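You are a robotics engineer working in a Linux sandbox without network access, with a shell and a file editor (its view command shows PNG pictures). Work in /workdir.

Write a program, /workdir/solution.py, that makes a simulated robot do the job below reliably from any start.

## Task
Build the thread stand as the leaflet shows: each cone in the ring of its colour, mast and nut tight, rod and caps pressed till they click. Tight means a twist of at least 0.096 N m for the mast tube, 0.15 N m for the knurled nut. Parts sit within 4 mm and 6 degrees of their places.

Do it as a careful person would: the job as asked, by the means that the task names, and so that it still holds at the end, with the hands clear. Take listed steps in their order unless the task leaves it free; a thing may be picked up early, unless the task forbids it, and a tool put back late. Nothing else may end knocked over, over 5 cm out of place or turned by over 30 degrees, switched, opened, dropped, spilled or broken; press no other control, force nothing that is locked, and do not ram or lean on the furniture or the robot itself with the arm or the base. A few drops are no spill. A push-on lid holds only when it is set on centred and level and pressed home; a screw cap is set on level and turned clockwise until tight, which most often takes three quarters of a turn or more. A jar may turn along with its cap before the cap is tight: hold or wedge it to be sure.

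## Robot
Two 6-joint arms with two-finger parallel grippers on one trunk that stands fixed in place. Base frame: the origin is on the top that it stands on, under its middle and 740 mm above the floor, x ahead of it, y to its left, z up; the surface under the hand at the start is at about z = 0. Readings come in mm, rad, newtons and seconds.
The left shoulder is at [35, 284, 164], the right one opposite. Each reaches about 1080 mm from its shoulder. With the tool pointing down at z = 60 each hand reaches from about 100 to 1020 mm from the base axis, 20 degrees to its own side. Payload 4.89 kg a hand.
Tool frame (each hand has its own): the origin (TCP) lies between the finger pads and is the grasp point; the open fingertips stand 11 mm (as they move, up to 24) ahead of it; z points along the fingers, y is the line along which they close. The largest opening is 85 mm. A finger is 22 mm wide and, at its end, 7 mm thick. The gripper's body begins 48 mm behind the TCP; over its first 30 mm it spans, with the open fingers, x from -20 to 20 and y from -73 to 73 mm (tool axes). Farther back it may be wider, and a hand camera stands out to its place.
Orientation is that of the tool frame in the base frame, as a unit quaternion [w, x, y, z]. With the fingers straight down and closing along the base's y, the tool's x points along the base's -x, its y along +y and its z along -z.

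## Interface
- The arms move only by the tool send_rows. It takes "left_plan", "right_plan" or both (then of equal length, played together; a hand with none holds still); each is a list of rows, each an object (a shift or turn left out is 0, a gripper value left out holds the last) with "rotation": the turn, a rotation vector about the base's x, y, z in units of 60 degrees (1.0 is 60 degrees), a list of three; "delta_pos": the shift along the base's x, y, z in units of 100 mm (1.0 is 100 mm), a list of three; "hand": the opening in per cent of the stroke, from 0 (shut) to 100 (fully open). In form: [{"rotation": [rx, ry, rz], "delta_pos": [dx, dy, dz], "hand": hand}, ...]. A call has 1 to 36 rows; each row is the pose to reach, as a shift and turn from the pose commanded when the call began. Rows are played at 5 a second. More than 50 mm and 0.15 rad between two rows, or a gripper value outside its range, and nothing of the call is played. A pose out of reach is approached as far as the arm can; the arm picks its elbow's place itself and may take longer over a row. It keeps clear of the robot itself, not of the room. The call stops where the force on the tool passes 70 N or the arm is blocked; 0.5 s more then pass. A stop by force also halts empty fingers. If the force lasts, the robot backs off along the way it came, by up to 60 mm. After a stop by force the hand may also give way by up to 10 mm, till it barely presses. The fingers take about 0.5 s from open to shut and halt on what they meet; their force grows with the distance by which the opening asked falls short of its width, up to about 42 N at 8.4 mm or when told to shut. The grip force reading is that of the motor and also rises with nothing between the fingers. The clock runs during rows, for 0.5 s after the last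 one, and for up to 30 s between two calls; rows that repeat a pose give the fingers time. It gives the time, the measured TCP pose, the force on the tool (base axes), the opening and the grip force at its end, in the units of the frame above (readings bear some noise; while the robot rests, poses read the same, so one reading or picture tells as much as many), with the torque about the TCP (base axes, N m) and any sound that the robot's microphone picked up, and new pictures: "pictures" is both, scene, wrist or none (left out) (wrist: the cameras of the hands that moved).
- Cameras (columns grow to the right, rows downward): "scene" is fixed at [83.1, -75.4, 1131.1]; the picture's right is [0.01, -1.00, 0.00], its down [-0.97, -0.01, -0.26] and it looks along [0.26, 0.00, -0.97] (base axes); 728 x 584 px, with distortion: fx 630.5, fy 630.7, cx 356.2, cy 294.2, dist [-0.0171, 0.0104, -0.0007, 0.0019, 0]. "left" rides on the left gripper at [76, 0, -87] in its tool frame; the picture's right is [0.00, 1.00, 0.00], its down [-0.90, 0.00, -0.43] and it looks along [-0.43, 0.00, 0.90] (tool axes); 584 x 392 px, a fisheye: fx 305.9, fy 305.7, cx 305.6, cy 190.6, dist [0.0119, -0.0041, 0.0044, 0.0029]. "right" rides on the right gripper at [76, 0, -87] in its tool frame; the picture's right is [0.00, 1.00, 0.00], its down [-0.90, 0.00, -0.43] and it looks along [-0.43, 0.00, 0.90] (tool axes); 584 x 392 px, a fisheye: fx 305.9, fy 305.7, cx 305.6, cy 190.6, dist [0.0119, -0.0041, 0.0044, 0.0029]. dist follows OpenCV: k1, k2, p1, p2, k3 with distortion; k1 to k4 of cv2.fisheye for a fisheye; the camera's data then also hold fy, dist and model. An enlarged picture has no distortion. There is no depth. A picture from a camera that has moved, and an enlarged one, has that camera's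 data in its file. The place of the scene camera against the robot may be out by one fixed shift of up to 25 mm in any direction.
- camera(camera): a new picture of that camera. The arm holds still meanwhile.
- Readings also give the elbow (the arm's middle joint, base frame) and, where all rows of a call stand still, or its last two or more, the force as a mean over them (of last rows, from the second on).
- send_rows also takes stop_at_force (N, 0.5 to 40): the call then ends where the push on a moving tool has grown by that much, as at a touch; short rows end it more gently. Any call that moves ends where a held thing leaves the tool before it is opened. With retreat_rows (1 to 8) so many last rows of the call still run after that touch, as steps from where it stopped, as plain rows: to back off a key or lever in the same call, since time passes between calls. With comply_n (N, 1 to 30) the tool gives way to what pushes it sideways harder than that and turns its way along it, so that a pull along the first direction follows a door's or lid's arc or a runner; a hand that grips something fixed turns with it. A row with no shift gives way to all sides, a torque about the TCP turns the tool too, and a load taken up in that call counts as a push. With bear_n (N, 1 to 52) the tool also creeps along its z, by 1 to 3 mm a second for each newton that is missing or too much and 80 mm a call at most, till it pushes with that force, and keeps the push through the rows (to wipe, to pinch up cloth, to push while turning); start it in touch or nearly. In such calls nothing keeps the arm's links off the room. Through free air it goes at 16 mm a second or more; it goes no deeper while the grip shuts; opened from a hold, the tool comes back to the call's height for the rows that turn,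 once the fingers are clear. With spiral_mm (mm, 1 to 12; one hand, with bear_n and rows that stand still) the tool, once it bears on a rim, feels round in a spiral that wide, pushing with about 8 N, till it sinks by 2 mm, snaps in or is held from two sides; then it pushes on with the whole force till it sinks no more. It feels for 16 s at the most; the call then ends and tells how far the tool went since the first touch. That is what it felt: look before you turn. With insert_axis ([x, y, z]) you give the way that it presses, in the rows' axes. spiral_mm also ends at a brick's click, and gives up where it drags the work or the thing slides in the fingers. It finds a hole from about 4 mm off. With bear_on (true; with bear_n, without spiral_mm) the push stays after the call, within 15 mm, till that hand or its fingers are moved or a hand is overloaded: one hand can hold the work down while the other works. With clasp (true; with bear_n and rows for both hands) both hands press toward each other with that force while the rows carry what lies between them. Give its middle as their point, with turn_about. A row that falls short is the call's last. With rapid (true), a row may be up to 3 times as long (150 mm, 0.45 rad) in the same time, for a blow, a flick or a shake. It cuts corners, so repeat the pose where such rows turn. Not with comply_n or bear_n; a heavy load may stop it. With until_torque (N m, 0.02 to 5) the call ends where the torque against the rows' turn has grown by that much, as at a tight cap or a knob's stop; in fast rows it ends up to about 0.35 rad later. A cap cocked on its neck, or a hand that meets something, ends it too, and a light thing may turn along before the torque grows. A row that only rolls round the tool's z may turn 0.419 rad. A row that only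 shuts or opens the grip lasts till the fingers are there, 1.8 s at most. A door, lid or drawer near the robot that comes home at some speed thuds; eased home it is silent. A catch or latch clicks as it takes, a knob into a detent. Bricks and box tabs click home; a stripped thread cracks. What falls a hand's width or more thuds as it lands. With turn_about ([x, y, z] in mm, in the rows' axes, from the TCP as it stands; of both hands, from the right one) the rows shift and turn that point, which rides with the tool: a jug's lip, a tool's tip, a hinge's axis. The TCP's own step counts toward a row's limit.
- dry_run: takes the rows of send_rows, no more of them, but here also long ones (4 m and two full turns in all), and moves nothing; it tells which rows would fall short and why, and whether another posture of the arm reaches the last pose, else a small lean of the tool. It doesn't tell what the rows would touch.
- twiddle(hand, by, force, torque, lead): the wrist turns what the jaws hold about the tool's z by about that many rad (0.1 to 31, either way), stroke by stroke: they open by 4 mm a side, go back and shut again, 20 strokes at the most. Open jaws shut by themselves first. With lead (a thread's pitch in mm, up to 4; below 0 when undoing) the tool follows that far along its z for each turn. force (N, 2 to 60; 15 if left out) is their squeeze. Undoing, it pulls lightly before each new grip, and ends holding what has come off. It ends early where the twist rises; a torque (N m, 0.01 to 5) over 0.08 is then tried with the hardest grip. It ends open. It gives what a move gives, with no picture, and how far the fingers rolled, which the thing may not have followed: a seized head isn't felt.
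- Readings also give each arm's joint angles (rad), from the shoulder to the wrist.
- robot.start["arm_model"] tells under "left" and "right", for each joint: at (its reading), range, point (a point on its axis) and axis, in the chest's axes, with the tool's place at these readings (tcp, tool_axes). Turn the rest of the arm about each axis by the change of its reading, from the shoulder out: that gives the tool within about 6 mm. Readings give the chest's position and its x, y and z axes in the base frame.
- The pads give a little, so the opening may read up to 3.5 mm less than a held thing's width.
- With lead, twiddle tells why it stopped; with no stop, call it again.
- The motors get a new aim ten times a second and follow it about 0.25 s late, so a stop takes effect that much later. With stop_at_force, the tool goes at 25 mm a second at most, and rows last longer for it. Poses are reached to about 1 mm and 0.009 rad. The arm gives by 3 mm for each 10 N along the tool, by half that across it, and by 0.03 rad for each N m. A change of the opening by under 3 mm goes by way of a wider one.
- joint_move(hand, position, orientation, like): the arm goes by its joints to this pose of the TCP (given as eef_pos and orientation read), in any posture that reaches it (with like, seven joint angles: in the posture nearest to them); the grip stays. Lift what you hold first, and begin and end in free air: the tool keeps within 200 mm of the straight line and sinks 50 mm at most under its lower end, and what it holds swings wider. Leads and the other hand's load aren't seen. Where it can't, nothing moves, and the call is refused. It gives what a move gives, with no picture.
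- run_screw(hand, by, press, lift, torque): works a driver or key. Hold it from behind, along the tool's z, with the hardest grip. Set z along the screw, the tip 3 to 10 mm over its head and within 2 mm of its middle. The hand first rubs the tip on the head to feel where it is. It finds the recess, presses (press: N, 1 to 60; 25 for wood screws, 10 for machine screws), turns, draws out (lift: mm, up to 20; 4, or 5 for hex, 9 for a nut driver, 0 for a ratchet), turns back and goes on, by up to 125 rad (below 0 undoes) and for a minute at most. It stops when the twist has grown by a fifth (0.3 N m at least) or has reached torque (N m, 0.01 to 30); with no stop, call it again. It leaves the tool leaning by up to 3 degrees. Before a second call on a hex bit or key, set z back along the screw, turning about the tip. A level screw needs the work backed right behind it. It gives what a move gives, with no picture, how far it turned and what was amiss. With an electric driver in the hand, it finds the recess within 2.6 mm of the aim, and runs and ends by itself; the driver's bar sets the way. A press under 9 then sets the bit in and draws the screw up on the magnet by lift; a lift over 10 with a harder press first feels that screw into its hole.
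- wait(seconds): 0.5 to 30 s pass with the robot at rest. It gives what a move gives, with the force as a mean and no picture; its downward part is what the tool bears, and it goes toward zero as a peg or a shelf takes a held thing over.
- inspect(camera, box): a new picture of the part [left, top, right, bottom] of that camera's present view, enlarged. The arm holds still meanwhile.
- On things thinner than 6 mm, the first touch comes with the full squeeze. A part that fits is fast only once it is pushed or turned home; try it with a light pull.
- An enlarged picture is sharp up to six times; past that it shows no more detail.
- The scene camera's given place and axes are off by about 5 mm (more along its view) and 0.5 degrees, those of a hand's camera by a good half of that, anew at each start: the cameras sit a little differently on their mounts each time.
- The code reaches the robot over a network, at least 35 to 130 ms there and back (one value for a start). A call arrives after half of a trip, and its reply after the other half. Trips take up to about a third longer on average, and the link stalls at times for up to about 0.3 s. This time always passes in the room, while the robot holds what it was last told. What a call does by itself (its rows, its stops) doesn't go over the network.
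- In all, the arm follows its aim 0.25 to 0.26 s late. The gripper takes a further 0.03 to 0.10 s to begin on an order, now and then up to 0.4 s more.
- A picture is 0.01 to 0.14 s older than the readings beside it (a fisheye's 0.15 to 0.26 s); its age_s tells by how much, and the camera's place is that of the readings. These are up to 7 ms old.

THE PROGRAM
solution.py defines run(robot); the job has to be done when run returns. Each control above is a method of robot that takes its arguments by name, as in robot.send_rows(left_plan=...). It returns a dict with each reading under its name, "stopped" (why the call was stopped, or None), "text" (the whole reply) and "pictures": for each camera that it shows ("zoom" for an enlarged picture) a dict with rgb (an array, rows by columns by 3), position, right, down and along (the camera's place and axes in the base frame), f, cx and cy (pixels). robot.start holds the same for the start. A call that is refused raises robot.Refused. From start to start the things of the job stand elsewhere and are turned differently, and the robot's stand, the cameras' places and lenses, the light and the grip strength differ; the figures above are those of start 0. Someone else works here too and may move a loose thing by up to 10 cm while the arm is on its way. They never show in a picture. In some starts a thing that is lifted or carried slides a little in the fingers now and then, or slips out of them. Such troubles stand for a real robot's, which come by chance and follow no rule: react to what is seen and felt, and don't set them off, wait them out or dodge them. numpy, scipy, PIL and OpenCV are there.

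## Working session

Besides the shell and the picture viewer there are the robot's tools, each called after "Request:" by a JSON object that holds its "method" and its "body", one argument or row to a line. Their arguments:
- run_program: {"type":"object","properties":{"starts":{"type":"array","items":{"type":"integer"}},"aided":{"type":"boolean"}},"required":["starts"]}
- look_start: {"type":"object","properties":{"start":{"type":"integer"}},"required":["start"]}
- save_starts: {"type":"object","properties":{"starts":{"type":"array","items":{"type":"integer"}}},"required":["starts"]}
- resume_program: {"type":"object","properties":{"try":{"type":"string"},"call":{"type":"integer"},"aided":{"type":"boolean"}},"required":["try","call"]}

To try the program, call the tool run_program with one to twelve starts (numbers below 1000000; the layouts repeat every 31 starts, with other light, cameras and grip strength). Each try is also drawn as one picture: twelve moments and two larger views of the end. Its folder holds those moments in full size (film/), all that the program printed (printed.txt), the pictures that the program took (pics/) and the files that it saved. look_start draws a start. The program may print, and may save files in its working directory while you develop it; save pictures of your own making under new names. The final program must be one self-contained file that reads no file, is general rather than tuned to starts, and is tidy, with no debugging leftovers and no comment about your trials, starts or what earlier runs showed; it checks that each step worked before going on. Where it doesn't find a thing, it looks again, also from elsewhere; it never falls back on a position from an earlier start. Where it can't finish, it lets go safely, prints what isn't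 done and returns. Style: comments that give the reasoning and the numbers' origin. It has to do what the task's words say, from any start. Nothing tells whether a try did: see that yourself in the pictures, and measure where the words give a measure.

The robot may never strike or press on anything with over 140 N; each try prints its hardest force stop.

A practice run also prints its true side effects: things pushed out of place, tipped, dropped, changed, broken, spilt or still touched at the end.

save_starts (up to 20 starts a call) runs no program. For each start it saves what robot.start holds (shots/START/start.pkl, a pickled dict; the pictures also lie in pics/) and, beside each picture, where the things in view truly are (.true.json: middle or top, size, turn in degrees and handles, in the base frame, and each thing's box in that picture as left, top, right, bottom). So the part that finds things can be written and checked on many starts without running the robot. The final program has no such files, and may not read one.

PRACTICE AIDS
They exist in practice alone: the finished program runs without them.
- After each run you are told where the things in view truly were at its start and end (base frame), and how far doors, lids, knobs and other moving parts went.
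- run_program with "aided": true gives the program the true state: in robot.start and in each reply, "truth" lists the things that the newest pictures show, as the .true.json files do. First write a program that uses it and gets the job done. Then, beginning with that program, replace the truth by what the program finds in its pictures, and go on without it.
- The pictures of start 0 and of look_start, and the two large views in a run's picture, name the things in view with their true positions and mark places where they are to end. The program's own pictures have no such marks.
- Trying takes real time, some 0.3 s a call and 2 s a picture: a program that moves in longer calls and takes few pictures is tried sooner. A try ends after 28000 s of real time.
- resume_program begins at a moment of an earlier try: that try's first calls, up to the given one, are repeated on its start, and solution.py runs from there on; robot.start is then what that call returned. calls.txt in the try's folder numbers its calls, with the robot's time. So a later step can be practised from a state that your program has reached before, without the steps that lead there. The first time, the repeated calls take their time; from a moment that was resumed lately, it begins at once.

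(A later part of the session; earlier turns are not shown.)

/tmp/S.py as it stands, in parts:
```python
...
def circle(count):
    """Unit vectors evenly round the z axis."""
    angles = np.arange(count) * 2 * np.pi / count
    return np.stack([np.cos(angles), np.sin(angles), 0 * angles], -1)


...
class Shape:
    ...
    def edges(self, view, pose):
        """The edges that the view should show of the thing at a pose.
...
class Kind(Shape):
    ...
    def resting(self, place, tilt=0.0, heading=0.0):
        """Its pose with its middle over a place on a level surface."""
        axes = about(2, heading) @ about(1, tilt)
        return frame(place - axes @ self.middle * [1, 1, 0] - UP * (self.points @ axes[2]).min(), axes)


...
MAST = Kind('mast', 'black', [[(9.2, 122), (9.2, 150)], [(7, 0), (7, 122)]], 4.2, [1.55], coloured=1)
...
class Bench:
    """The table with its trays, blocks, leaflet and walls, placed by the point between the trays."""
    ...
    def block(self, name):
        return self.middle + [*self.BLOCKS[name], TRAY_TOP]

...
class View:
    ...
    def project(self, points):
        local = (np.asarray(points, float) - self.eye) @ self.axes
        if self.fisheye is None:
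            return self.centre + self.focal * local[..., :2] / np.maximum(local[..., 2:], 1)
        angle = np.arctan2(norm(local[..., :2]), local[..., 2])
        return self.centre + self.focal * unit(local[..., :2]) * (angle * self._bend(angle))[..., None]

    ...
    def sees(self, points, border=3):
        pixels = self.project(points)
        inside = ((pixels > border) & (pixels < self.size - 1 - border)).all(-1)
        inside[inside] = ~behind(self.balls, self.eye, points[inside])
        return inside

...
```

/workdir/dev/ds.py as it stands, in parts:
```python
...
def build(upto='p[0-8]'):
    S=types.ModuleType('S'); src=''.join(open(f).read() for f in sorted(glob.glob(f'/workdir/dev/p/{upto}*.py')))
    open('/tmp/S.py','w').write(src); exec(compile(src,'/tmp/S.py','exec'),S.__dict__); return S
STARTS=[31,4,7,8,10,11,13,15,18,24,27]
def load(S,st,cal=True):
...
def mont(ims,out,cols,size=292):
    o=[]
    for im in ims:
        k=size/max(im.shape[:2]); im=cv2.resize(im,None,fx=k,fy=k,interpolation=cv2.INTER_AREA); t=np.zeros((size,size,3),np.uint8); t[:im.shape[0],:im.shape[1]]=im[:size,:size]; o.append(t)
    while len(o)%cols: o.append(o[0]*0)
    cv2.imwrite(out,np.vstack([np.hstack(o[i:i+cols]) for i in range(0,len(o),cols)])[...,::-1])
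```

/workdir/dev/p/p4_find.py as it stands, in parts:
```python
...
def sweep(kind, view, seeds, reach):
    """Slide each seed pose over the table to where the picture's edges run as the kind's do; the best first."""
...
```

```bash
cd /workdir && cat dev/p/p3b_fit.py dev/p/p4_find.py
```

```text
# ------------------------------------------------------ fitting shapes to pictures

# Weights of log red, green and blue that set each colour off from the wood and
# the grey trays. Differences of logs do not depend on exposure or colour cast.
TELLING = {'white': (-0.5, 0, 1.5), 'black': (0, -1, 0), 'red': (1, -1, 0), 'teal': (-1, 1, 0),
           'purple': (0.5, -1.5, 1), 'yellow': (0, 1, -1)}


def log_colours(rgb):
    return np.log(np.asarray(rgb, np.float32) + 12)  # the offset tames the grain in the dark


def likeness(rgb, colour):
    """Grows with the likeness to a colour; for 'ring', to any strong colour."""
    if colour == 'ring':
        return np.minimum(norm(np.diff(log_colours(rgb))), 0.7)
    return log_colours(rgb) @ np.float32(TELLING[colour])


def colour_name(rgb):
    """Name a colour by its red-green and yellow-blue balance; wood lies near (0.2, 0.35)."""
    red, green, blue = log_colours(rgb)
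    reddish, yellowish = red - green, green - blue
    if reddish < -0.3:
        return 'teal'
    if yellowish < -0.22 and reddish > 0.1:
        return 'purple'
    if reddish > 0.42 and yellowish < 1.15 * reddish:
        return 'red'
    if yellowish > 0.42 + 0.9 * max(reddish, 0):
        return 'yellow'
    return 'wood' if reddish + yellowish > 0.4 else 'grey'


def edge_peaks(view, edges, reach, colour=None):
    """Places (mm along the normals) and contrasts of the picture's edges near the model's.

    With a colour, only edges at which that colour ends as in the model count.
    """
    spacing = max(0.5 / view.scale(edges.points[0]), reach / 12)
    count = int(reach / spacing) + 5
    offsets = np.arange(-count, count + 1) * spacing
    pixels = view.project(edges.points)
    steps = view.project(edges.points + edges.normals) - pixels
    colours = view.sample(pixels[:, None] + offsets[:, None] * steps[:, None])
    if colour:
        contrast = -4 * ndimage.gaussian_filter1d(likeness(colours, colour) * edges.paint[:, None], 1.6, 1, order=1)
    else:
        slopes = ndimage.gaussian_filter1d(colours, 1.6, 1, order=1)
        contrast = 4 * norm(slopes) / norm(colours.mean(1) + 30)[:, None]
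    before, here, after = contrast[:, :-2], contrast[:, 1:-1], contrast[:, 2:]
    peak = (here > before) & (here >= after) & (here > 0)
    between = peak * (after - before) / np.maximum(4 * here - 2 * before - 2 * after, 1e-9)
    return offsets[1:-1] + spacing * between, here * peak


def fit(shape, views, pose, reaches, prior, doubt, colour=None, calibrate=None):
    """Move a pose until the shape's edges lie on those of the pictures.

    Edges are sought within each of the `reaches` in turn. The pose is drawn
    towards `prior`; `doubt` gives that pose's uncertainty along and about its
    own axes. With `calibrate`, a hand's camera correction is fitted as well.
    """
    firmness = 1 / np.r_[doubt, [5.0] * 3, [0.01] * 3][:12 if calibrate else 6]
    for reach in reaches:
        middle, axes, batches = carry(pose, shape.middle)[0], prior[:3, :3], []
        for view in views:
            edges = shape.edges(view, pose)
            whole = edges.lengths[edges.paint != 0].sum() if colour else edges.lengths.sum()
            edges = pick_edges(edges, view.sees(edges.points) & ((edges.paint != 0) | (not colour)))
            if len(edges.points) < 4:
                continue
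            slopes = [edges.normals @ axes, np.cross(edges.points - middle, edges.normals) @ axes]
            if calibrate:
                slopes += [-edges.normals @ view.axes, np.cross(view.eye - edges.points, edges.normals) @ view.axes]
            places, contrasts = edge_peaks(view, edges, reach, colour)
            # Errors of neighbouring samples go together: a picture counts as 40 measurements.
            noise = 0.08 + 0.3 / view.scale(middle) + reach / 25
            batches.append((np.hstack(slopes), places, contrasts ** 2 / (contrasts ** 2 + (0.3 if colour else 0.1) ** 2),
                            40 * edges.lengths / whole / noise ** 2, noise))
        astray = np.r_[(middle - carry(prior, shape.middle)[0]) @ axes, turn_of(pose[:3, :3] @ axes.T) @ axes,
                       calibrate.correction if calibrate else []]
        step = np.zeros(len(firmness))
        for width in reach * np.array([0.6, 0.45, 0.3]):
            normal, pull = np.diag(firmness ** 2), -firmness ** 2 * astray
            for slopes, places, strengths, weights, noise in batches:
                merits = strengths / (1 + ((places - (slopes @ step)[:, None]) / max(width, 2 * noise)) ** 2) ** 2
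                best = np.arange(len(places)), merits.argmax(1)
                weighted = slopes.T * weights * merits[best]
                normal, pull = normal + weighted @ slopes, pull + weighted @ places[best]
            step = np.linalg.solve(normal, pull)
        pose = frame(middle + axes @ step[:3], rotation(axes @ step[3:6])) @ shifted(pose, -middle)
        if calibrate:
            calibrate.correction = calibrate.correction + step[6:]
            for view in views:
                view.correct(calibrate.correction)
    return pose


def hidden_by(solids, eye, points):
    """Which points lie behind one of the solids."""
    lines = points + np.arange(3, 260, 4)[:, None, None] * unit(eye - points)
    middles, spread = lines.mean(1), norm(points - points.mean(0)).max()
    hidden = np.zeros(len(points), bool)
    for solid in solids:
        hidden |= (solid.distance(lines[solid.distance(middles) < spread]) < -0.5).any(0)
    return hidden


def support(shape, view, pose, solids=()):
    """The share of the edges in sight that the picture bears out, and the share that is in sight."""
    edges = shape.edges(view, pose)
    weights = edges.lengths * np.where(edges.outer, 1, 0.3)
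    seen = view.sees(edges.points) & ~hidden_by(solids, view.eye, edges.points)
    if seen.sum() < 4:
        return 0.0, 0.0
    slack = 0.35 + 0.7 / view.scale(edges.points[0])
    places, contrasts = edge_peaks(view, pick_edges(edges, seen), 2 * slack)
    found = (np.clip(contrasts / 0.04 - 0.6, 0, 1) * np.clip(1.5 - np.abs(places) / slack, 0, 1)).max(1)
    return weights[seen] @ found / weights[seen].sum(), weights[seen].sum() / weights.sum()


def outline_match(kind, view, pose):
    """The share of the coloured outline that lies within 2 mm of one in the picture."""
    edges = kind.edges(view, pose)
    edges = pick_edges(edges, (edges.paint != 0) & view.sees(edges.points))
    if len(edges.points) < 4:
        return 0.0
    places, contrasts = edge_peaks(view, edges, 4, kind.colour)
    return np.average((np.minimum(contrasts / 0.2, 1) * np.clip(1.5 - np.abs(places) / 2, 0, 1)).max(1),
                      weights=edges.lengths)


# --------------------------------------------------------------- finding things

def find_bench(views):
    """Place the bench by its two grey trays, which are far less red than the wood round them."""
    cell = 3.0
    local = level_grid((0, 0), (174, 465), cell, 0)[..., :2]
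    outside = (np.abs(np.abs(local) - [0, Bench.TRAY_ASIDE]) - (Bench.TRAY_HALF - 4)).max(-1)  # a 4 mm wooden rim
    pattern = (np.clip(outside / cell, -1, 1) * (np.abs(outside) < 24)).astype(np.float32)
    pattern[pattern > 0] *= -pattern[pattern < 0].sum() / pattern[pattern > 0].sum()
    score = 0
    for view in views:
        grid, colours, seen = view.plan((390, 0), (390, 900), cell, TRAY_TOP)
        warmth = log_colours(colours) @ [2, 0, -1]
        sides = np.clip((warmth - np.percentile(warmth[seen], (8, 70)).mean()) / 0.2, -1, 1) * seen
        score = score + cv2.filter2D(sides, -1, pattern, borderType=cv2.BORDER_CONSTANT) / np.abs(pattern).sum()
    return Bench(grid.reshape(-1, 3)[np.argmax(score), :2]) if score.max() > 0.4 else None


def find_rings(view, middle, half):
    """The base's pose, to about 3 mm, from its square of four coloured rings; None if it is not there."""
    cell = 2.0
    grid, colours, seen = view.plan(middle, (half, half), cell, RING_TOP)
    off_ring = np.abs(norm(level_grid((0, 0), (44, 44), cell, 0)) - np.mean(RING_RADII))
    ring, beside = off_ring < 3.4, np.abs(off_ring - 8) < 2
    rings = cv2.filter2D(likeness(colours, 'ring') * seen, -1, ring / ring.sum() - beside / beside.sum())
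    best, pose = 0.12, None  # about half of what four free rings give
    for yaw in np.arange(0, np.pi / 2, 0.03):
        steps = np.rint(SPINDLES @ about(2, yaw).T / cell).astype(int)
        score = np.mean([np.roll(rings, -step[:2], (0, 1)) for step in steps], 0)
        if score.max() > best:
            best, pose = score.max(), frame(grid.reshape(-1, 3)[np.argmax(score)] * [1, 1, 0], about(2, yaw))
    return pose


def spots(view, kind):
    """Pixels at the middle of spots of the kind's colour and size, the clearest first."""
    if not kind.colour:
        return []
    zoom = min(1.0, 0.4 / view.scale(view.on_level(view.size / 2, kind.spot[2])))
    scale = zoom * view.scale(view.on_level(view.size / 2, kind.spot[2]))
    small = likeness(cv2.resize(view.rgb, None, fx=zoom, fy=zoom, interpolation=cv2.INTER_AREA), kind.colour)
    inside, outside = [cv2.GaussianBlur(small, (0, 0), share * kind.radius * scale) for share in (0.5, 0.15)]
    around = [ndimage.shift(outside, way[:2] * (kind.span + 8) * scale, order=0, mode='nearest') for way in circle(10)]
    contrast = inside - np.sort(around, 0)[-4]  # a neighbour may fill three of the ten directions
    peaks = (contrast == ndimage.maximum_filter(contrast, int(1.5 * kind.radius * scale))) & (contrast > 0.17)
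    return (np.argwhere(peaks)[np.argsort(-contrast[peaks]), ::-1] + 0.5) / zoom - 0.5


def sweep(kind, view, seeds, reach):
    """Slide each seed pose over the table to where the picture's edges run as the kind's do; the best first."""
    level = carry(seeds[0], kind.middle)[0, 2]
    places = np.array([carry(seed, kind.middle)[0, :2] for seed in seeds])
    room = int(kind.span) + 30
    grid, colours, seen = view.plan((places.min(0) + places.max(0)) / 2, np.ptp(places, axis=0) / 2 + reach + room,
                                    1.0, level)
    # Directions are doubled, so that the two senses of an edge count alike.
    along_x, along_y = np.gradient(cv2.GaussianBlur(log_colours(colours), (0, 0), 0.7), axis=(0, 1))
    field = ((along_x + 1j * along_y) ** 2).sum(-1)
    field *= seen / (np.abs(field) + 0.003)
    field = cv2.GaussianBlur(np.dstack([field.real, field.imag]).astype(np.float32), (0, 0), 0.8)
    found = []
    for seed, place in zip(seeds, places):
        edges = kind.edges(view, seed)
        points, beside = [view.on_level(view.project(edges.points + out), level)[:, :2] for out in (0, edges.normals)]
        doubled = (unit(beside - points) @ [1, 1j]) ** 2 * edges.lengths / edges.lengths.sum()
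        pattern = np.zeros((2 * room + 1, 2 * room + 1, 2), np.float32)
        np.add.at(pattern, tuple(np.clip(np.rint(points - place).astype(int) + room, 0, 2 * room).T),
                  np.c_[doubled.real, doubled.imag])
        x, y = np.maximum(np.rint(place - grid[0, 0, :2] - reach - room).astype(int), 0)
        scores = cv2.matchTemplate(field[x:, y:][:2 * (reach + room), :2 * (reach + room)], pattern, cv2.TM_CCORR)
        i, j = np.unravel_index(np.argmax(scores), scores.shape)
        found.append((scores.max(), shifted(seed, np.r_[grid[x + i + room, y + j + room, :2] - place, 0])))
    return [pose for score, pose in sorted(found, key=lambda entry: -entry[0]) if score > 0.12]


def loose_doubt(kind, pose):
    """A loose part may lie anywhere, but its height and tilt are nearly known."""
    upward = np.abs(pose[2, :3])
    return np.r_[1 / (upward / 2 + 0.02), 1 / ((1 - upward) * kind.span / 4 + 1)]


def close_fit(kind, views, pose, prior, doubt):
    """The last, fine part of a fit; ribs and arms are first tried at all their turns."""
    pose = fit(kind, views, pose, (3, 2), prior, doubt)
    if kind.period:
        spun = pose @ frame(axes=about(2, np.linspace(-0.5, 0.5, 12, endpoint=False) * min(kind.period, 17 / kind.span)))
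        best = max(spun, key=lambda option: support(kind, views[-1], option)[0])
        pose, prior = best, prior @ np.linalg.inv(pose) @ best
    return fit(kind, views, pose, (2, 1.3, 0.8, 0.6), prior, doubt)


def has_colour(kind, view, pose):
    edges = kind.edges(view, pose)
    edges = pick_edges(edges, (edges.paint > 0) & view.sees(edges.points))
    if len(edges.points) < 4:
        return not kind.colour
    inside, outside = [view.colours(edges.points + out * edges.normals) for out in (-2.5, 2.5)]
    name = colour_name(np.median(inside, 0))
    right = name in ('grey', 'wood') if kind.colour in ('black', 'white') else name == kind.colour
    return right and np.median(likeness(inside, kind.colour) - likeness(outside, kind.colour)) > 0.08


def find_kind(kind, view, bench, solids, fallen=False):
    """(merit, pose) of each part of a kind in a view; `fallen` also looks for ones that are not upright."""
    found = []

    def judge(pose, prior):
        pose = close_fit(kind, [view], pose, prior, loose_doubt(kind, prior))
        borne_out, in_sight = support(kind, view, pose, solids)
        lowest = carry(pose, kind.points)[:, 2].min()
        if DEBUG is not None and has_colour(kind, view, pose): DEBUG.append((kind, pose, borne_out, in_sight, lowest))
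        if borne_out > 0.6 and in_sight > 0.55 and -7 < lowest < BASE_TOP + 6 and has_colour(kind, view, pose):
            found.append((borne_out * in_sight ** 0.3, pose))
            return borne_out
        return 0.0

    def settle_on(pixel, tilts, headings):
        """Resting poses on a spot, drawn to its outline; the two that match it best."""
        options = []
        for tilt, heading in itertools.product(tilts, headings):
            spot = carry(kind.resting(0 * UP, tilt, heading), kind.spot)[0]
            spot += UP * bench.level(view.on_level(pixel, spot[2]))
            prior = kind.resting(UP * bench.level(view.on_level(pixel, spot[2])), tilt, heading)
            prior = shifted(prior, view.on_level(pixel, spot[2]) - spot)
            pose = fit(kind, [view], prior, kind.span * np.array([0.5, 0.3, 0.15]), prior, loose_doubt(kind, prior),
                       kind.colour)
            options.append((outline_match(kind, view, pose), pose, prior))
        return [option[1:] for option in sorted(options, key=lambda option: -option[0])[:2] if option[0] > 0.5]

    centre = view.on_level(view.size / 2, TRAY_TOP / 2)
    if kind in (MAST, ROD, GUIDE):
        if kind is not GUIDE and view.sees(bench.block(kind.name)[None] + UP * 90)[0]:
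            offsets = level_grid((0, 0), (100, 100) if fallen else (0, 0), 25, 0).reshape(-1, 3)
            for pose in sweep(kind, view, [kind.resting(bench.block(kind.name) + offset) for offset in offsets], 20)[:2]:
                judge(pose, pose)
        tilts = [0.0] if kind is GUIDE else kind.fallen if fallen and not found else []
        seeds = [kind.resting(centre, tilt, heading) for tilt in tilts
                 for heading in np.arange(0, kind.period or 2 * np.pi, 0.06)]
        for pose in sweep(kind, view, seeds, min(280, int(0.55 * view.size[0] / view.scale(centre))))[:2] if seeds else []:
            judge(pose, pose)
        return sorted(found, key=lambda entry: -entry[0])[:1]
    for pixel in spots(view, kind):
        place = view.on_level(pixel, kind.spot[2] / 2)
        if not (bench.holds(place, -20) and view.sees(place[None])[0]):
            continue
        if kind.colour in COLOURS and kind.colour not in map(colour_name, view.colours(place + 0.6 * kind.radius * circle(8))):
            continue
        best = max([judge(*option) for option in settle_on(pixel, [0.0], [0.0])], default=0.0)
        if best < 0.75 and (fallen or kind in CONES.values()):
            for option in settle_on(pixel, kind.fallen, np.arange(10) * np.pi / 5):
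                judge(*option)
    return found


def distinct(sightings):
    """Of (merit, pose, kind) that claim the same place, keep the best."""
    kept = []
    for merit, pose, kind in sorted(sightings, key=lambda entry: -entry[0]):
        if all(norm(carry(pose, kind.middle) - carry(other_pose, other.middle)) > 0.8 * (kind.radius + other.radius)
               for _, other_pose, other in kept):
            kept.append((merit, pose, kind))
    return kept


DEBUG = None
```

```bash
cd /workdir && cat dev/p/p5_hand.py dev/p/p6_cell.py
```

```text
# ------------------------------------------------------------------ moving a hand

ROW_SHIFT, ROW_TURN = 48.0, 0.145  # just under the limits of one row


class Hand:
    """One arm: its readings, the pose last commanded, its camera and what it holds."""

    def __init__(self, robot, readings, name):
        self.robot, self.readings, self.name = robot, readings, name
        self.side = 1 if name == 'left' else -1
        self.other = None
        self.aim = self.pose
        self.correction = np.zeros(6)
        self.lens = robot.start['pictures'][name]
        self.mount = np.linalg.inv(self.pose) @ View(self.lens, self.correction, None).given
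        self.held = None  # the part in the fingers
        self.hold = None  # its pose in the tool frame
        self.heard = ''

    @property
    def pose(self):
        w, x, y, z = self.readings[self.name + '_orientation']
        return frame(self.readings[self.name + '_eef_pos'], Rotation.from_quat([x, y, z, w]).as_matrix())

    @property
    def joints(self):
        return np.delete(self.readings[self.name + '_joint angles'], 2)  # the third reading is a dummy

    @property
    def opening(self):
        return float(np.clip(self.readings[self.name + '_grip_width'], 0, WIDEST))

    @property
    def force(self):
        return np.array(self.readings[self.name + '_ft_force'], float)

    @property
    def load(self):
        if self.held is None:
            return None
        balls = self.held.kind.balls
        return np.c_[carry(self.hold, balls[:, :3]), balls[:, 3]]

    def solids(self):
        """This arm as an obstacle for the other one."""
        links = arm_links(self.side, self.joints[None])[1]
        grip, camera = carry(self.pose, np.array([[0, 0, -45.0], [40, 0, -90]]))
        return ([Solid.rod(a[0], b[0], radius + 10, rounded=True) for a, b, radius in links.values()]
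                + [Solid.rod(grip, camera, 85, rounded=True)] + pedestal(self.side))

    def _note(self, reply):
        self.readings.update({key: value for key, value in reply.items() if key.startswith(('left_', 'right_'))})
        self.heard += str(reply.get('heard') or '')
        return reply['stopped']

    def _rows(self, poses):
        turns = turn_of(poses[:, :3, :3] @ self.aim[:3, :3].T) / (np.pi / 3)
        shifts = (poses[:, :3, 3] - self.aim[:3, 3]) / 100
        return [{'rotation': turn.tolist(), 'delta_pos': shift.tolist()} for turn, shift in zip(turns, shifts)]

    def play(self, poses, opening=None, settle=0, **options):
        """Play one row for each pose, then `settle` rows at rest. Returns why it stopped, or None."""
        poses = np.concatenate([poses] + [poses[-1:]] * settle)
        while len(poses):
            rows = self._rows(poses[:36])
            # A call ends before its rotation vectors come near half a turn or drift apart.
            turns = np.array([[0, 0, 0]] + [row['rotation'] for row in rows]) * np.pi / 3
            unfit = (norm(turns[1:]) > 2.9) | (norm(np.diff(turns, axis=0)) > 0.1499)
            rows = rows[:max(1, np.argmax(unfit))] if unfit.any() else rows
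            if opening is not None:
                rows[0]['hand'] = float(np.clip(100 * opening / WIDEST, 0, 100))
            try:
                stopped = self._note(self.robot.send_rows(**{self.name + '_plan': rows}, **options))
            except self.robot.Refused as refusal:
                raise Trouble(f'a move was refused ({refusal})') from None
            if stopped:
                self._resume_from(poses[:len(rows)], stopped)
                return stopped
            self.aim, poses = poses[len(rows) - 1], poses[len(rows):]
        if settle and norm(self.force) < 3:
            # The arm sticks and slips by some 0.5 mm round its command, so one
            # reading only nudges the book-keeping of that command.
            far_off = norm(self.pose[:3, 3] - self.aim[:3, 3]) > 4
            self.aim = blend(self.aim, self.pose, [1.0 if far_off else 0.25])[0]
        return None

    def _resume_from(self, poses, stopped):
        """After a stop the command lies on the rows' line or at the measured pose, as the reply says."""
        if "row's line" not in stopped:
            self.aim = self.pose
            return
        corners = np.concatenate([self.aim[None], poses])
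        line = np.concatenate([blend(a, b, np.linspace(0, 1, 25)) for a, b in zip(corners, corners[1:])])
        self.aim = line[np.argmin(norm(line[:, :3, 3] - self.pose[:3, 3]))]

    def line(self, goal, step=ROW_SHIFT, **options):
        """Go straight to a pose in rows of at most `step`."""
        count = max(1, norm(goal[:3, 3] - self.aim[:3, 3]) / step,
                    norm(turn_of(goal[:3, :3] @ self.aim[:3, :3].T)) / ROW_TURN)
        return self.play(blend(self.aim, goal, np.linspace(0, 1, int(np.ceil(count)) + 1)[1:]), **options)

    def shift(self, shift, **options):
        return self.line(shifted(self.aim, shift), **options)

    def set_opening(self, opening):
        return self.play(self.aim[None], opening=opening)

    def twiddle(self, **options):
        try:
            reply = self.robot.twiddle(hand=self.name, **options)
        except self.robot.Refused as refusal:
            raise Trouble(f'turning was refused ({refusal})') from None
        self._note(reply)
        self.aim = self.pose
        return reply

    def view_from(self, pose):
        """The camera's geometry with the tool at a pose."""
        view = View(self.lens, self.correction, None)
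        view.given = pose @ self.mount
        view.correct(self.correction)
        return view

    def picture(self, points=None):
        """A new picture: whole, or enlarged to just hold the points."""
        if points is None:
            picture = self.robot.camera(camera=self.name)['pictures'][self.name]
        else:
            view = self.view_from(self.pose)
            pixels = view.project(points)
            low = np.clip(pixels.min(0), 0, view.size - 40)
            high = np.clip(pixels.max(0), low + 40, view.size)
            box = [int(edge) for edge in (*low, *high)]
            picture = self.robot.inspect(camera=self.name, box=box)['pictures']['zoom']
        balls = np.concatenate([arm_balls(hand.side, hand.pose, hand.opening) for hand in (self, self.other)])
        return View(picture, self.correction, balls)

    def pose_in(self, view):
        """The tool's pose when the picture was taken; the camera's data have more digits than the readings."""
        return view.given @ np.linalg.inv(self.mount)


def joint_path(side, corners):
    """Closely spaced tool poses through the corner poses, each leg straight in the joints."""
    joints, reachable = joints_for(side, np.array(corners))
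    if not reachable[1:].all():
        return None
    legs = [np.linspace(a, b, int(np.abs(b - a).max() / 0.012) + 2)[1:] for a, b in zip(joints, joints[1:])]
    return arm_links(side, np.concatenate([joints[:1]] + legs))[0]


def as_rows(path, step):
    """Thin a closely spaced path out to rows, with shorter ones at its two ends."""
    shifts = norm(np.diff(path[:, :3, 3], axis=0)) / step
    turns = norm(turn_of(path[1:, :3, :3] @ np.swapaxes(path[:-1, :3, :3], 1, 2))) / (0.9 * ROW_TURN)
    length = np.r_[0, np.cumsum(np.maximum(shifts, turns) + 1e-9)]
    weights = np.r_[0.5, np.ones(max(0, int(np.ceil(length[-1] - 1.3)))), 0.6, 0.2]
    places = np.interp(np.cumsum(weights) / weights.sum() * length[-1], length, np.arange(len(path)))
    starts = np.minimum(places.astype(int), len(path) - 2)
    return np.array([blend(path[i], path[i + 1], [place - i])[0] for i, place in zip(starts, places)])


# ------------------------------------------------------- both arms in their room

OVER_ALL = 108.0  # the top of the tallest loose part, a cone on a tray


def ball_outline(middle, radius):
    """Points all round a ball, to frame it in a picture."""
    ring = circle(12)
    return middle + radius * np.concatenate([ring, ring[:, [0, 2, 1]], ring[:, [2, 0, 1]]])


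class Cell:
    """Moves the hands about the room without touching anything, and points their cameras."""

    def __init__(self, robot):
        readings = dict(robot.start)
        self.left, self.right = self.hands = [Hand(robot, readings, name) for name in ('left', 'right')]
        self.left.other, self.right.other = self.right, self.left
        self.bench = None
        self.base = None
        self.parts = []
        self.parks = {}

    def solids(self, without=None):
        """All known obstacles but the arms."""
        solids = self.bench.solids() if self.bench else Bench.unseen()
        if self.base:
            solids += self.base.solids()
        for part in self.parts:
            if part is not without and all(part is not hand.held for hand in self.hands):
                solids += part.solids()
        return solids

    def travel(self, hand, goal, opening=None, settle=0):
        """Go to a pose in free air: directly if that is clear, else over the top."""
        solids = self.solids() + hand.other.solids()
        widths = {hand.opening, hand.opening if opening is None else opening}
        start, best = hand.aim, None

        def room(poses, floor=-np.inf):
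            return np.min([clearance(hand.side, poses, width, solids, hand.load, floor) for width in widths], 0)

        def raised(pose, height):
            return shifted(pose, UP * max(0.0, height - pose[2, 3]))

        def routes():
            yield [start, goal]
            heights = max(start[2, 3], goal[2, 3]) + np.array([0, 50, 110, 180, 260])
            for height in heights:
                yield [start, raised(start, height), raised(goal, height), goal]
            ends = joints_for(hand.side, np.array([start, goal]))[0]
            for lift, elbow in ((0.0, 1.6), (-0.3, 1.7), (-0.1, 1.2), (-0.6, 1.7), (0.3, 1.3)):
                folded = ends.copy()
                folded[:, 1:5] = lift, elbow, lift + elbow, np.pi / 2
                for rise in (0, 80):
                    yield [start, shifted(start, UP * rise), *arm_links(hand.side, folded)[0],
                           shifted(goal, UP * rise), goal]

        if room(goal[None])[0] < 0:
            raise Trouble(f'no room for the {hand.name} hand at its goal')
        # Someone may have moved a part unseen, so the level of the loose parts counts as solid.
        # Rows cut corners a little: 22 mm are kept free, except close to a narrower end.
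        at_ends = room(np.array([start, goal]), OVER_ALL)
        for corners in routes():
            path = joint_path(hand.side, corners)
            if path is None:
                continue
            tested = path[1::2]
            wanted = np.full(len(tested), 22.0)
            for end, there in zip((start, goal), at_ends):
                away = norm(tested[:, :3, 3] - end[:3, 3]) + 60 * norm(turn_of(tested[:, :3, :3] @ end[:3, :3].T))
                wanted = np.minimum(wanted, max(there, -OVER_ALL) - 2 + 0.15 * away)
            lack = (wanted - room(tested, OVER_ALL)).max()
            if best is None or lack < best[0]:
                if lack <= 0 or room(tested).min() > min(6.0, room(np.array([start, goal])).min() - 1):
                    best = lack, path
            if lack <= 0:
                break
        if best is None:
            raise Trouble(f'no free way for the {hand.name} hand')
        stopped = hand.play(as_rows(best[1], 40.0 if hand.held else ROW_SHIFT), opening, settle)
        if stopped:
            raise Trouble(f'the {hand.name} hand was stopped on its way ({stopped})')

    def park_pose(self, hand):
        """Folded up and swung as far outward as the walls allow."""
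        if hand.name not in self.parks:
            joints = np.array([[-out, lift, 1.35 - lift, 1.35, np.pi / 2, 0.0]
                               for out in np.arange(1.0, -0.5, -0.1) for lift in (-0.25, -0.5)])
            poses = arm_links(hand.side, joints)[0]
            self.parks[hand.name] = poses[np.argmax(clearance(hand.side, poses, WIDEST, self.bench.solids()) > 30)]
        return self.parks[hand.name]

    def park(self, hand):
        if norm(hand.aim[:3, 3] - self.park_pose(hand)[:3, 3]) > 10:
            self.travel(hand, self.park_pose(hand))

    def effort(self, hand, poses):
        """About how many rows it takes the hand to get to each pose."""
        roll = np.abs(joints_for(hand.side, poses)[0] - hand.joints) @ [0.3, 0, 0, 0.3, 0.3, 1]
        return np.maximum(norm(poses[:, :3, 3] - hand.aim[:3, 3]) / ROW_SHIFT, roll / ROW_TURN)

    def viewpoints(self, hand, target, distance, slant, bearing=None, spread=25.0):
        """Tool poses from which the camera has a free sight of the target, the best first.

        The line of sight should be `slant` off the vertical, heading for `bearing` if one is given.
        """
        grid = np.array(list(itertools.product(
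            np.arange(24) * np.pi / 12, slant + np.array([0, -0.2, 0.2, 0.4, 0.6]), (0, -0.35, 0.35), (1, 1.3))))
        heading, lean, aside, farther = grid.T
        axes = about(2, heading) @ about(0, aside)
        sight = np.einsum('nij,nj->ni', axes, about(1, -lean) @ -UP)
        # The target is put 14 degrees above the picture's middle, where no finger
        # is in the way; that line is 0.2 rad off the tool's axis.
        axes = axes @ about(1, 0.2 - lean) @ FINGERS_DOWN
        eyes = target - sight * (distance * farther)[:, None]
        poses = frame(eyes - axes @ hand.mount[:3, 3], axes)
        cost = self.effort(hand, poses) + 40 * (farther - 1) + 10 * np.abs(aside)
        if bearing is None:
            cost += 80 * np.abs(angle_between(sight, -UP) - abs(slant))
        else:
            cost += 120 * angle_between(sight, about(2, bearing) @ about(1, -slant) @ -UP)
        things = self.solids()
        free = clearance(hand.side, poses, WIDEST, things + hand.other.solids(), hand.load, OVER_ALL) > 22
        things = [solid for solid in things if solid.distance(target) > spread]
        rim = target + spread * np.concatenate([circle(8), 0.4 * circle(4)])
        others = arm_balls(hand.other.side, hand.other.pose, hand.other.opening)
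        order = [i for i in np.argsort(cost) if free[i]]
        best = np.inf
        for i in order:
            if cost[i] > best + 10:
                cost[i] += 200
                continue
            hidden = behind(np.concatenate([arm_balls(hand.side, poses[i], WIDEST), others]), eyes[i], rim)
            lines = rim + np.arange(8, 200, 8)[:, None, None] * unit(eyes[i] - rim)
            for solid in things:
                hidden |= (solid.distance(lines) < 0).any(0)
            cost[i] += 200 * hidden.mean()
            best = min(best, cost[i])
        return poses[sorted(order, key=lambda i: cost[i])]

    def look_at(self, hand, target, distance, slant, radius, bearing=None, spread=25.0):
        """Take the camera to a viewpoint and picture all within `radius` of the target (None: all it sees)."""
        target = np.array(target, float)
        for pose in self.viewpoints(hand, target, distance, slant, bearing, spread)[:4]:
            try:
                self.travel(hand, pose, None if hand.held else WIDEST, settle=2)
            except Trouble:
                continue
            return hand.picture(None if radius is None else ball_outline(target, radius))
        raise Trouble(f'the {hand.name} camera finds no viewpoint')
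```

```bash
cd /workdir && cat dev/ds.py dev/t4.py dev/fake.py dev/t3.py dev/survey_run.py
```

```text
# loader for the survey data set
import sys,glob,pickle,numpy as np,cv2,os
sys.path[:0]=['/workdir','/workdir/dev']
np.set_printoptions(precision=2,suppress=True,linewidth=170)
import types
def build(upto='p[0-8]'):
    S=types.ModuleType('S'); src=''.join(open(f).read() for f in sorted(glob.glob(f'/workdir/dev/p/{upto}*.py')))
    open('/tmp/S.py','w').write(src); exec(compile(src,'/tmp/S.py','exec'),S.__dict__); return S
STARTS=[31,4,7,8,10,11,13,15,18,24,27]
def load(S,st,cal=True):
    d=f'/workdir/runs/015_start{st}'; data,truth,b=pickle.load(open(d+'/data.pkl','rb'))
    fs=[f for f in sorted(glob.glob(d+'/pics/*.png')) if '/000_' not in f]; out=[]
    C=pickle.load(open(d+'/cal.pkl','rb')) if cal and os.path.exists(d+'/cal.pkl') else None
    for f,(h,tag,vd,tr) in zip(fs,data):
        v=S.View.__new__(S.View); v.__dict__.update(vd); v.rgb=cv2.imread(f)[...,::-1].copy(); v.hand=h; v.truth=tr; v.file=f
        v.tag,v.t=(tag,None) if isinstance(tag,str) else tag
        if C: v.correct(C[h])
        out.append(v)
    return out,truth,b
def mont(ims,out,cols,size=292):
    o=[]
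    for im in ims:
        k=size/max(im.shape[:2]); im=cv2.resize(im,None,fx=k,fy=k,interpolation=cv2.INTER_AREA); t=np.zeros((size,size,3),np.uint8); t[:im.shape[0],:im.shape[1]]=im[:size,:size]; o.append(t)
    while len(o)%cols: o.append(o[0]*0)
    cv2.imwrite(out,np.vstack([np.hstack(o[i:i+cols]) for i in range(0,len(o),cols)])[...,::-1])
# detector against the truth
import sys,time,collections; sys.path.insert(0,'/workdir/dev')
from ds import *
S=build()
N={'pad':'felt pad','holder':'cone holder','cap':'spool cap','guide':'thread guide','cone':'thread cone'}
KS=[S.MAST,S.ROD,S.GUIDE,S.PAD,S.CAP,S.HOLDER,S.NUT,*S.CONES.values()]
tags=sys.argv[1].split(','); starts=[int(a) for a in sys.argv[2:]] or STARTS
R=collections.defaultdict(list); TM=collections.Counter(); ims=[]
def crop(v,k,P):
    e=k.edges(v,P); px=v.project(e.points); lo=px.min(0)-12; w=(px.max(0)-lo).max()+12; z=200/w
    im=cv2.warpAffine(v.rgb,np.array([[z,0,-lo[0]*z],[0,z,-lo[1]*z]]),(200,200),flags=cv2.INTER_CUBIC)
    for p in (px-lo)*z: cv2.circle(im,tuple(np.rint(p).astype(int)),0,(0,255,0),-1)
    cv2.putText(im,str(len(ims)),(2,14),0,.5,(255,0,0)); return im
for st in starts:
    V,T,b=load(S,st); bench=S.Bench(b[:2]); got=set(); nuts=[]; nv=0
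    for iv,v in enumerate(V):
        if v.tag not in tags: continue
        S.DEBUG=[]; out=[]; nv+=1
        for k in KS:
            t0=time.time(); out+=[(m,P,k) for m,P in S.find_kind(k,v,bench,bench.solids())]; TM[k.name]+=time.time()-t0
        TM['n']+=1
        def match(k,P):
            c=S.carry(P,k.middle)[0]; n=k.name.split()[-1]
            if n in ('mast','rod'): return (n,c-bench.block(n)-k.middle,np.degrees(S.angle_between(P[:3,2],S.UP))) if S.norm(c-bench.block(n)-k.middle)<18 else None
            for i,t in enumerate(T):
                if t['name']==N.get(n):
                    for u in [t]+[u for u in v.truth if u['name']==t['name'] and S.norm(np.subtract(u['centre'],t['centre']))<110 and not any(u['centre']==w['centre'] for w in T)]:
                        if S.norm(c-u['centre'])<12: return i,c-u['centre'],np.degrees(S.angle_between(P[:3,2],S.UP))-u['tilt']
        for k,P,bo,ins,low in S.DEBUG:
            if ins>.55 and k is not S.NUT: R[k.name.split()[-1],'true' if match(k,P) and abs(match(k,P)[2])<25 else 'false'].append(bo)
        for m,P,k in S.distinct(out):
            r=match(k,P)
            if k is S.NUT: nuts.append(np.r_[P[:3,3].round(),round(m,2)].tolist())
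            elif r and abs(r[2])<12: got.add(r[0]); R[k.name.split()[-1],'err'].append([*r[1],r[2]])
            else: print(len(ims),'FALSE',st,iv,v.tag,k.name,round(m,2),P[:3,3].round(),r and r[2].round()); ims.append(crop(v,k,P))
    print(st,'missed',[(t['name'],t['centre'],t['tilt']) for i,t in enumerate(T) if i and i not in got],[n for n in ('mast','rod') if n not in got],'nuts',nuts)
for key in sorted(R):
    x=np.array(R[key]); print(key,len(x),*((x.std(0),abs(x).max(0)) if key[1]=='err' else [np.percentile(x,(0,5,25,50,75,95,100))]))
print({k:round(t/TM['n'],2) for k,t in TM.items()})
if ims: mont(ims[:45],'/workdir/v/a.png',9,200)
# kinematic stand-in for the robot: catches python errors and planning failures without the simulator
import pickle,numpy as np,json
from scipy.spatial.transform import Rotation
class Fake:
    class Refused(Exception): pass
    def __init__(s,S,start):
        s.S=S; s.start=pickle.load(open(f'/workdir/shots/{start}/start.pkl','rb')); s.st={k:v for k,v in s.start.items() if k.startswith(('left_','right_'))}
        s.start['truth']=json.load(open(f'/workdir/shots/{start}/pics/000_scene.true.json'))['things']; s.t=0
        s.mount={h:np.linalg.inv(s.pose(h))@S.View(s.start['pictures'][h],np.zeros(6),None).given for h in ('left','right')}
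    def pose(s,h):
        w,x,y,z=s.st[h+'_orientation']; return s.S.frame(s.st[h+'_eef_pos'],Rotation.from_quat([x,y,z,w]).as_matrix())
    def send_rows(s,left_plan=None,right_plan=None,**k):
        for h,pl in (('left',left_plan),('right',right_plan)):
            if not pl: continue
            d=np.array([[0,0,0]]+[r['delta_pos'] for r in pl])*100; w=np.array([[0,0,0]]+[r['rotation'] for r in pl])*np.pi/3
            assert len(pl)<=36 and np.linalg.norm(np.diff(d,axis=0),axis=1).max()<=50 and np.linalg.norm(np.diff(w,axis=0),axis=1).max()<=.15
            T=s.pose(h); T=s.S.frame(T[:3,3]+d[-1],s.S.rotation(w[-1])@T[:3,:3]); x,y,z,ww=Rotation.from_matrix(T[:3,:3]).as_quat()
            s.st[h+'_eef_pos']=list(T[:3,3]); s.st[h+'_orientation']=[ww,x,y,z]
            s.st[h+'_joint angles']=list(np.insert(s.S.joints_for(1 if h=='left' else -1,T[None])[0][0],2,0))
            for r in pl:
                if 'hand' in r: s.st[h+'_grip_width']=r['hand']*.85
            s.t+=0.6+0.2*len(pl)
        return dict(s.st,stopped=None,time=s.t)
    def pic(s,h):
        T=s.pose(h)@s.mount[h]; return dict(s.start['pictures'][h],position=T[:3,3],right=T[:3,0],down=T[:3,1],along=T[:3,2])
    def camera(s,camera): return {'pictures':{camera:s.pic(camera)}}
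    def inspect(s,camera,box): return {'pictures':{'zoom':s.pic(camera)}}
# fit from the truth with both close views; residual statistics per model edge, overlays
import sys,time,collections; sys.path.insert(0,'/workdir/dev')
from ds import *
S=build()
K={'felt pad':S.PAD,'cone holder':S.HOLDER,'spool cap':S.CAP,'thread guide':S.GUIDE,'thread cone':S.CONES['red'],'mast':S.MAST,'rod':S.ROD}
def draw(v,k,P,crop=True):
    e=k.edges(v,P); px=v.project(e.points); lo=px.min(0)-15; w=(px.max(0)-lo).max()+15; z=600/w
    im=cv2.warpAffine(v.rgb,np.array([[z,0,-lo[0]*z],[0,z,-lo[1]*z]]),(600,600),flags=cv2.INTER_CUBIC)
    if k is S.HOLDER: im=(255*(im/255.)**.6).astype(np.uint8)
    for p,o in zip((px-lo)*z,e.outer): cv2.circle(im,tuple(np.rint(p*8).astype(int)),10,(0,255,0) if o else (255,0,255),-1,cv2.LINE_AA,3)
    return im
if __name__=='__main__':
  ims={}; R=collections.defaultdict(list)
  for st in STARTS:
    V,T,b=load(S,st)
    for a,c in zip(V,V[1:]):
        if a.tag!='top' or c.tag!='slant' or a.t.get('tilt',1): continue
        k=K[a.t['name']]; P=S.frame(a.t['centre'][:2]+[a.t['foot_top_z'][0]],S.about(2,np.radians(a.t['yaw'])))
        best=None
        for sp in ((0,.2,.4,.6) if k is S.HOLDER else (0,)):
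            P1=P@S.frame(axes=S.about(2,sp))
            Q=S.fit(k,[a,c],P1,(2.5,1.5,1,.7),P1,[3,3,.5,.005,.005,.3]); s=[S.support(k,v,Q)[0] for v in (a,c)]
            if best is None or sum(s)>sum(best[1]): best=Q,s
        Q,s=best; R[k.name,'err'].append(np.r_[(Q-P)[:3,3]-[0,0,.4 if a.hand=='right' else -.4],s])
        if st in (10,) : ims[k.name]=[draw(v,k,Q) for v in (a,c)]
        for v in (a,c):
            e=k.edges(v,Q); pl,co=S.edge_peaks(v,e,1.5); i=(co**2/(co**2+.01)/(1+4*pl**2)**2).argmax(1); d=pl[np.arange(len(i)),i]; co=co[np.arange(len(i)),i]
            L=(e.points-Q[:3,3])@Q[:3,:3]
            if 1:
              for l,dd,o,cc in zip(L,d,e.outer,co): R[k.name if k is not S.GUIDE or S.norm(l[:2])<13.2 else 'x',(v.tag,int(round(l[2])),int(round(S.norm(l[:2]))),bool(o))].append((dd,cc))
  for key in sorted(R,key=str):
    x=np.array(R[key])
    if key[1]=='err': print(key,len(x),x.mean(0),x.std(0),x.min(0)[3:])
    elif key[0]!='x' and len(x)>(150 if key[0] not in ('holder','guide') else 80) and (key[0]!='holder' or key[1][3]): print(key,len(x),np.percentile(x[:,0],(25,50,75)),np.median(x[:,1]).round(2))
  mont([i[j] for j in (0,1) for i in ims.values()],'/workdir/v/a.png',4,480)
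import sys,pickle,time
def run(robot):
    sys.stdout=open('out.txt','w',buffering=1); t0=time.time()
    truth=list(robot.start['truth'])
    class W:
        def __getattr__(s,k): return getattr(robot,k)
        def inspect(s,**k):
            r=robot.inspect(**k); s.last=r.get('truth') or []
            for t in s.last:
                if not any(t['name']==u['name'] and norm(np.subtract(t['centre'],u['centre']))<5 for u in truth): truth.append(t)
            return r
    w=W(); w.last=[]
    c=Cell(w); data=[]
    def keep(h,v,tag):
        d=dict(v.__dict__); d.pop('rgb'); data.append((h.name,tag,d,w.last))
    L,R=c.left,c.right
    v=c.look_at(L,(370,250,0),600,0.1,None,spread=200); keep(L,v,'wide')
    c.bench,s=find_bench([v]); print('bench',c.bench.middle,s)
    yc=c.bench.middle[1]
    B=np.array([t for t in robot.start['truth'] if 'base' in t['name']][0]['centre'][:2]+[16.])
    class Bs:
        def solids(s): return [Solid.rod(B,B+[0,0,130],75),Solid.rod(c.bench.block('mast'),c.bench.block('mast')+[0,0,150],15)]+[Solid.rod(t['centre'][:2]+[0],t['centre'][:2]+[t['foot_top_z'][1]],26) for t in truth if t['name']=='thread cone']
    c.base=Bs()
    for h in (L,R):
        c.park(h.other)
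        for x,y in ((530,410),(200,430),(190,130),(480,140)):
            keep(h,c.look_at(h,(x,yc+h.side*y,0),520,0.1,225,spread=150),'survey')
        for b,sl,d in ((0,0.55,370),(-2.1*h.side,0.4,370),(0,0,330)):
            keep(h,c.look_at(h,B,d,sl,125,bearing=b,spread=70),'cal')
        ts=[t for t in truth if 'base' not in t['name'] and (t['centre'][1]-yc)*h.side>0]
        if h is R: ts+=[{'name':n,'centre':list(c.bench.block(n)+[0,0,90])} for n in ('mast','rod')]
        for t in sorted(ts,key=lambda t:t['centre'][0]):
            try:
                big=t['name'] in ('mast','rod','thread cone','thread guide')
                keep(h,c.look_at(h,t['centre'],270,0,100),('top',t))
                keep(h,c.look_at(h,t['centre'],260,0.5,80 if big else 50),('slant',t))
            except Trouble as e: print(t,e)
    print('wall',time.time()-t0)
    pickle.dump((data,truth,c.bench.middle),open('data.pkl','wb'))
```

View /workdir/start0/pics/000_scene.png

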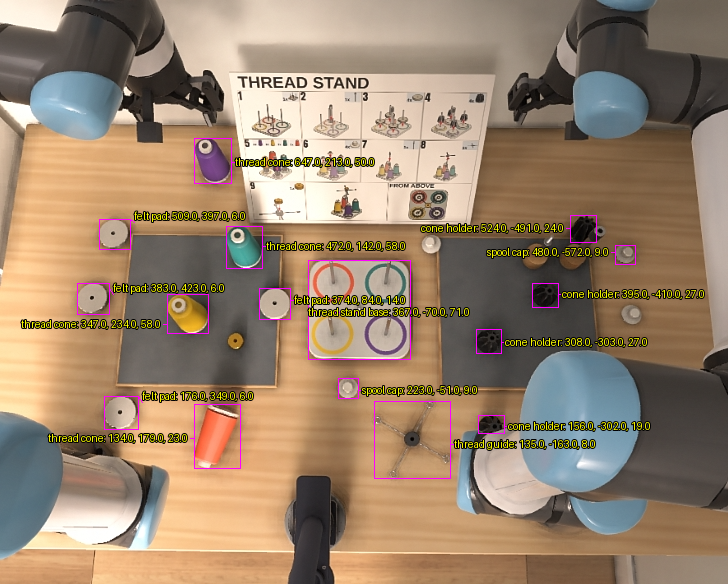

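```bash
cd /workdir && cat > dev/t5.py <<'EOF'
import sys,time; sys.path.insert(0,'/workdir/dev')
from ds import *
S=build()
ims=[]
def crop(v,k,P):
    e=k.edges(v,P); px=v.project(e.points); lo=px.min(0)-25; w=(px.max(0)-lo).max()+25; z=300/w
    im=cv2.warpAffine(v.rgb,np.array([[z,0,-lo[0]*z],[0,z,-lo[1]*z]]),(300,300),flags=cv2.INTER_CUBIC)
    for p in (px-lo)*z: cv2.circle(im,tuple(np.rint(p).astype(int)),0,(0,255,0),-1)
    return im
for st in STARTS[:6]:
    V,T,b=load(S,st); bench=S.Bench(b[:2]); print(st,b)
    for v in V:
        if v.hand=='right' and (v.tag=='survey' or (v.t and v.t['name']=='mast')) and v.sees(bench.block('mast')[None]+S.UP*90)[0]:
            P=S.MAST.resting(bench.block('mast'))
            r=S.sweep(S.MAST,v,[P],20)
            print(v.tag,v.eye.round(),len(r),[ (q[:3,3]-P[:3,3]).round() for q in r])
            ims.append(crop(v,S.MAST,r[0] if r else P))
mont(ims,'/workdir/v/a.png',6,300)
EOF
python3 dev/t5.py
```

```text
31 [372. -72.   0.]
survey [ 555. -526.  520.] 1 [array([-7.,  3.,  0.])]
top [ 470. -466.  371.] 1 [array([-8.,  3.,  0.])]
slant [ 350. -499.  328.] 1 [array([-8.,  2.,  0.])]
4 [ 369. -174.    0.]
survey [ 491. -544.  519.] 1 [array([-2.,  6.,  0.])]
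survey [ 440. -352.  519.] 1 [array([-14.,   6.,   0.])]
top [ 468. -571.  370.] 1 [array([-4.,  7.,  0.])]
slant [ 404. -679.  326.] 1 [array([-3.,  8.,  0.])]
7 [315. -30.   0.]
survey [ 558. -483.  517.] 1 [array([ 3., 10.,  0.])]
survey [ 253. -474.  517.] 1 [array([ 5., 10.,  0.])]
top [ 416. -426.  366.] 1 [array([ 4., 12.,  0.])]
slant [ 387. -307.  326.] 1 [array([ 5., 12.,  0.])]
8 [363.  39.   0.]
survey [ 499. -335.  517.] 1 [array([ 6., -9.,  0.])]
top [ 462. -351.  366.] 1 [array([  6., -11.,   0.])]
slant [ 433. -471.  326.] 1 [array([  5., -10.,   0.])]
10 [ 363. -177.    0.]
survey [ 495. -550.  512.] 1 [array([5., 7., 0.])]
survey [ 443. -357.  511.] 1 [array([-9.,  7.,  0.])]
top [ 464. -573.  362.] 1 [array([6., 8., 0.])]
slant [ 524. -467.  324.] 1 [array([6., 8., 0.])]
11 [366. 126.   0.]
survey [ 487. -260.  520.] 1 [array([1., 6., 0.])]
top [ 469. -269.  370.] 1 [array([2., 7., 0.])]
slant [ 343. -269.  329.] 1 [array([-12., -19.,   0.])]
```

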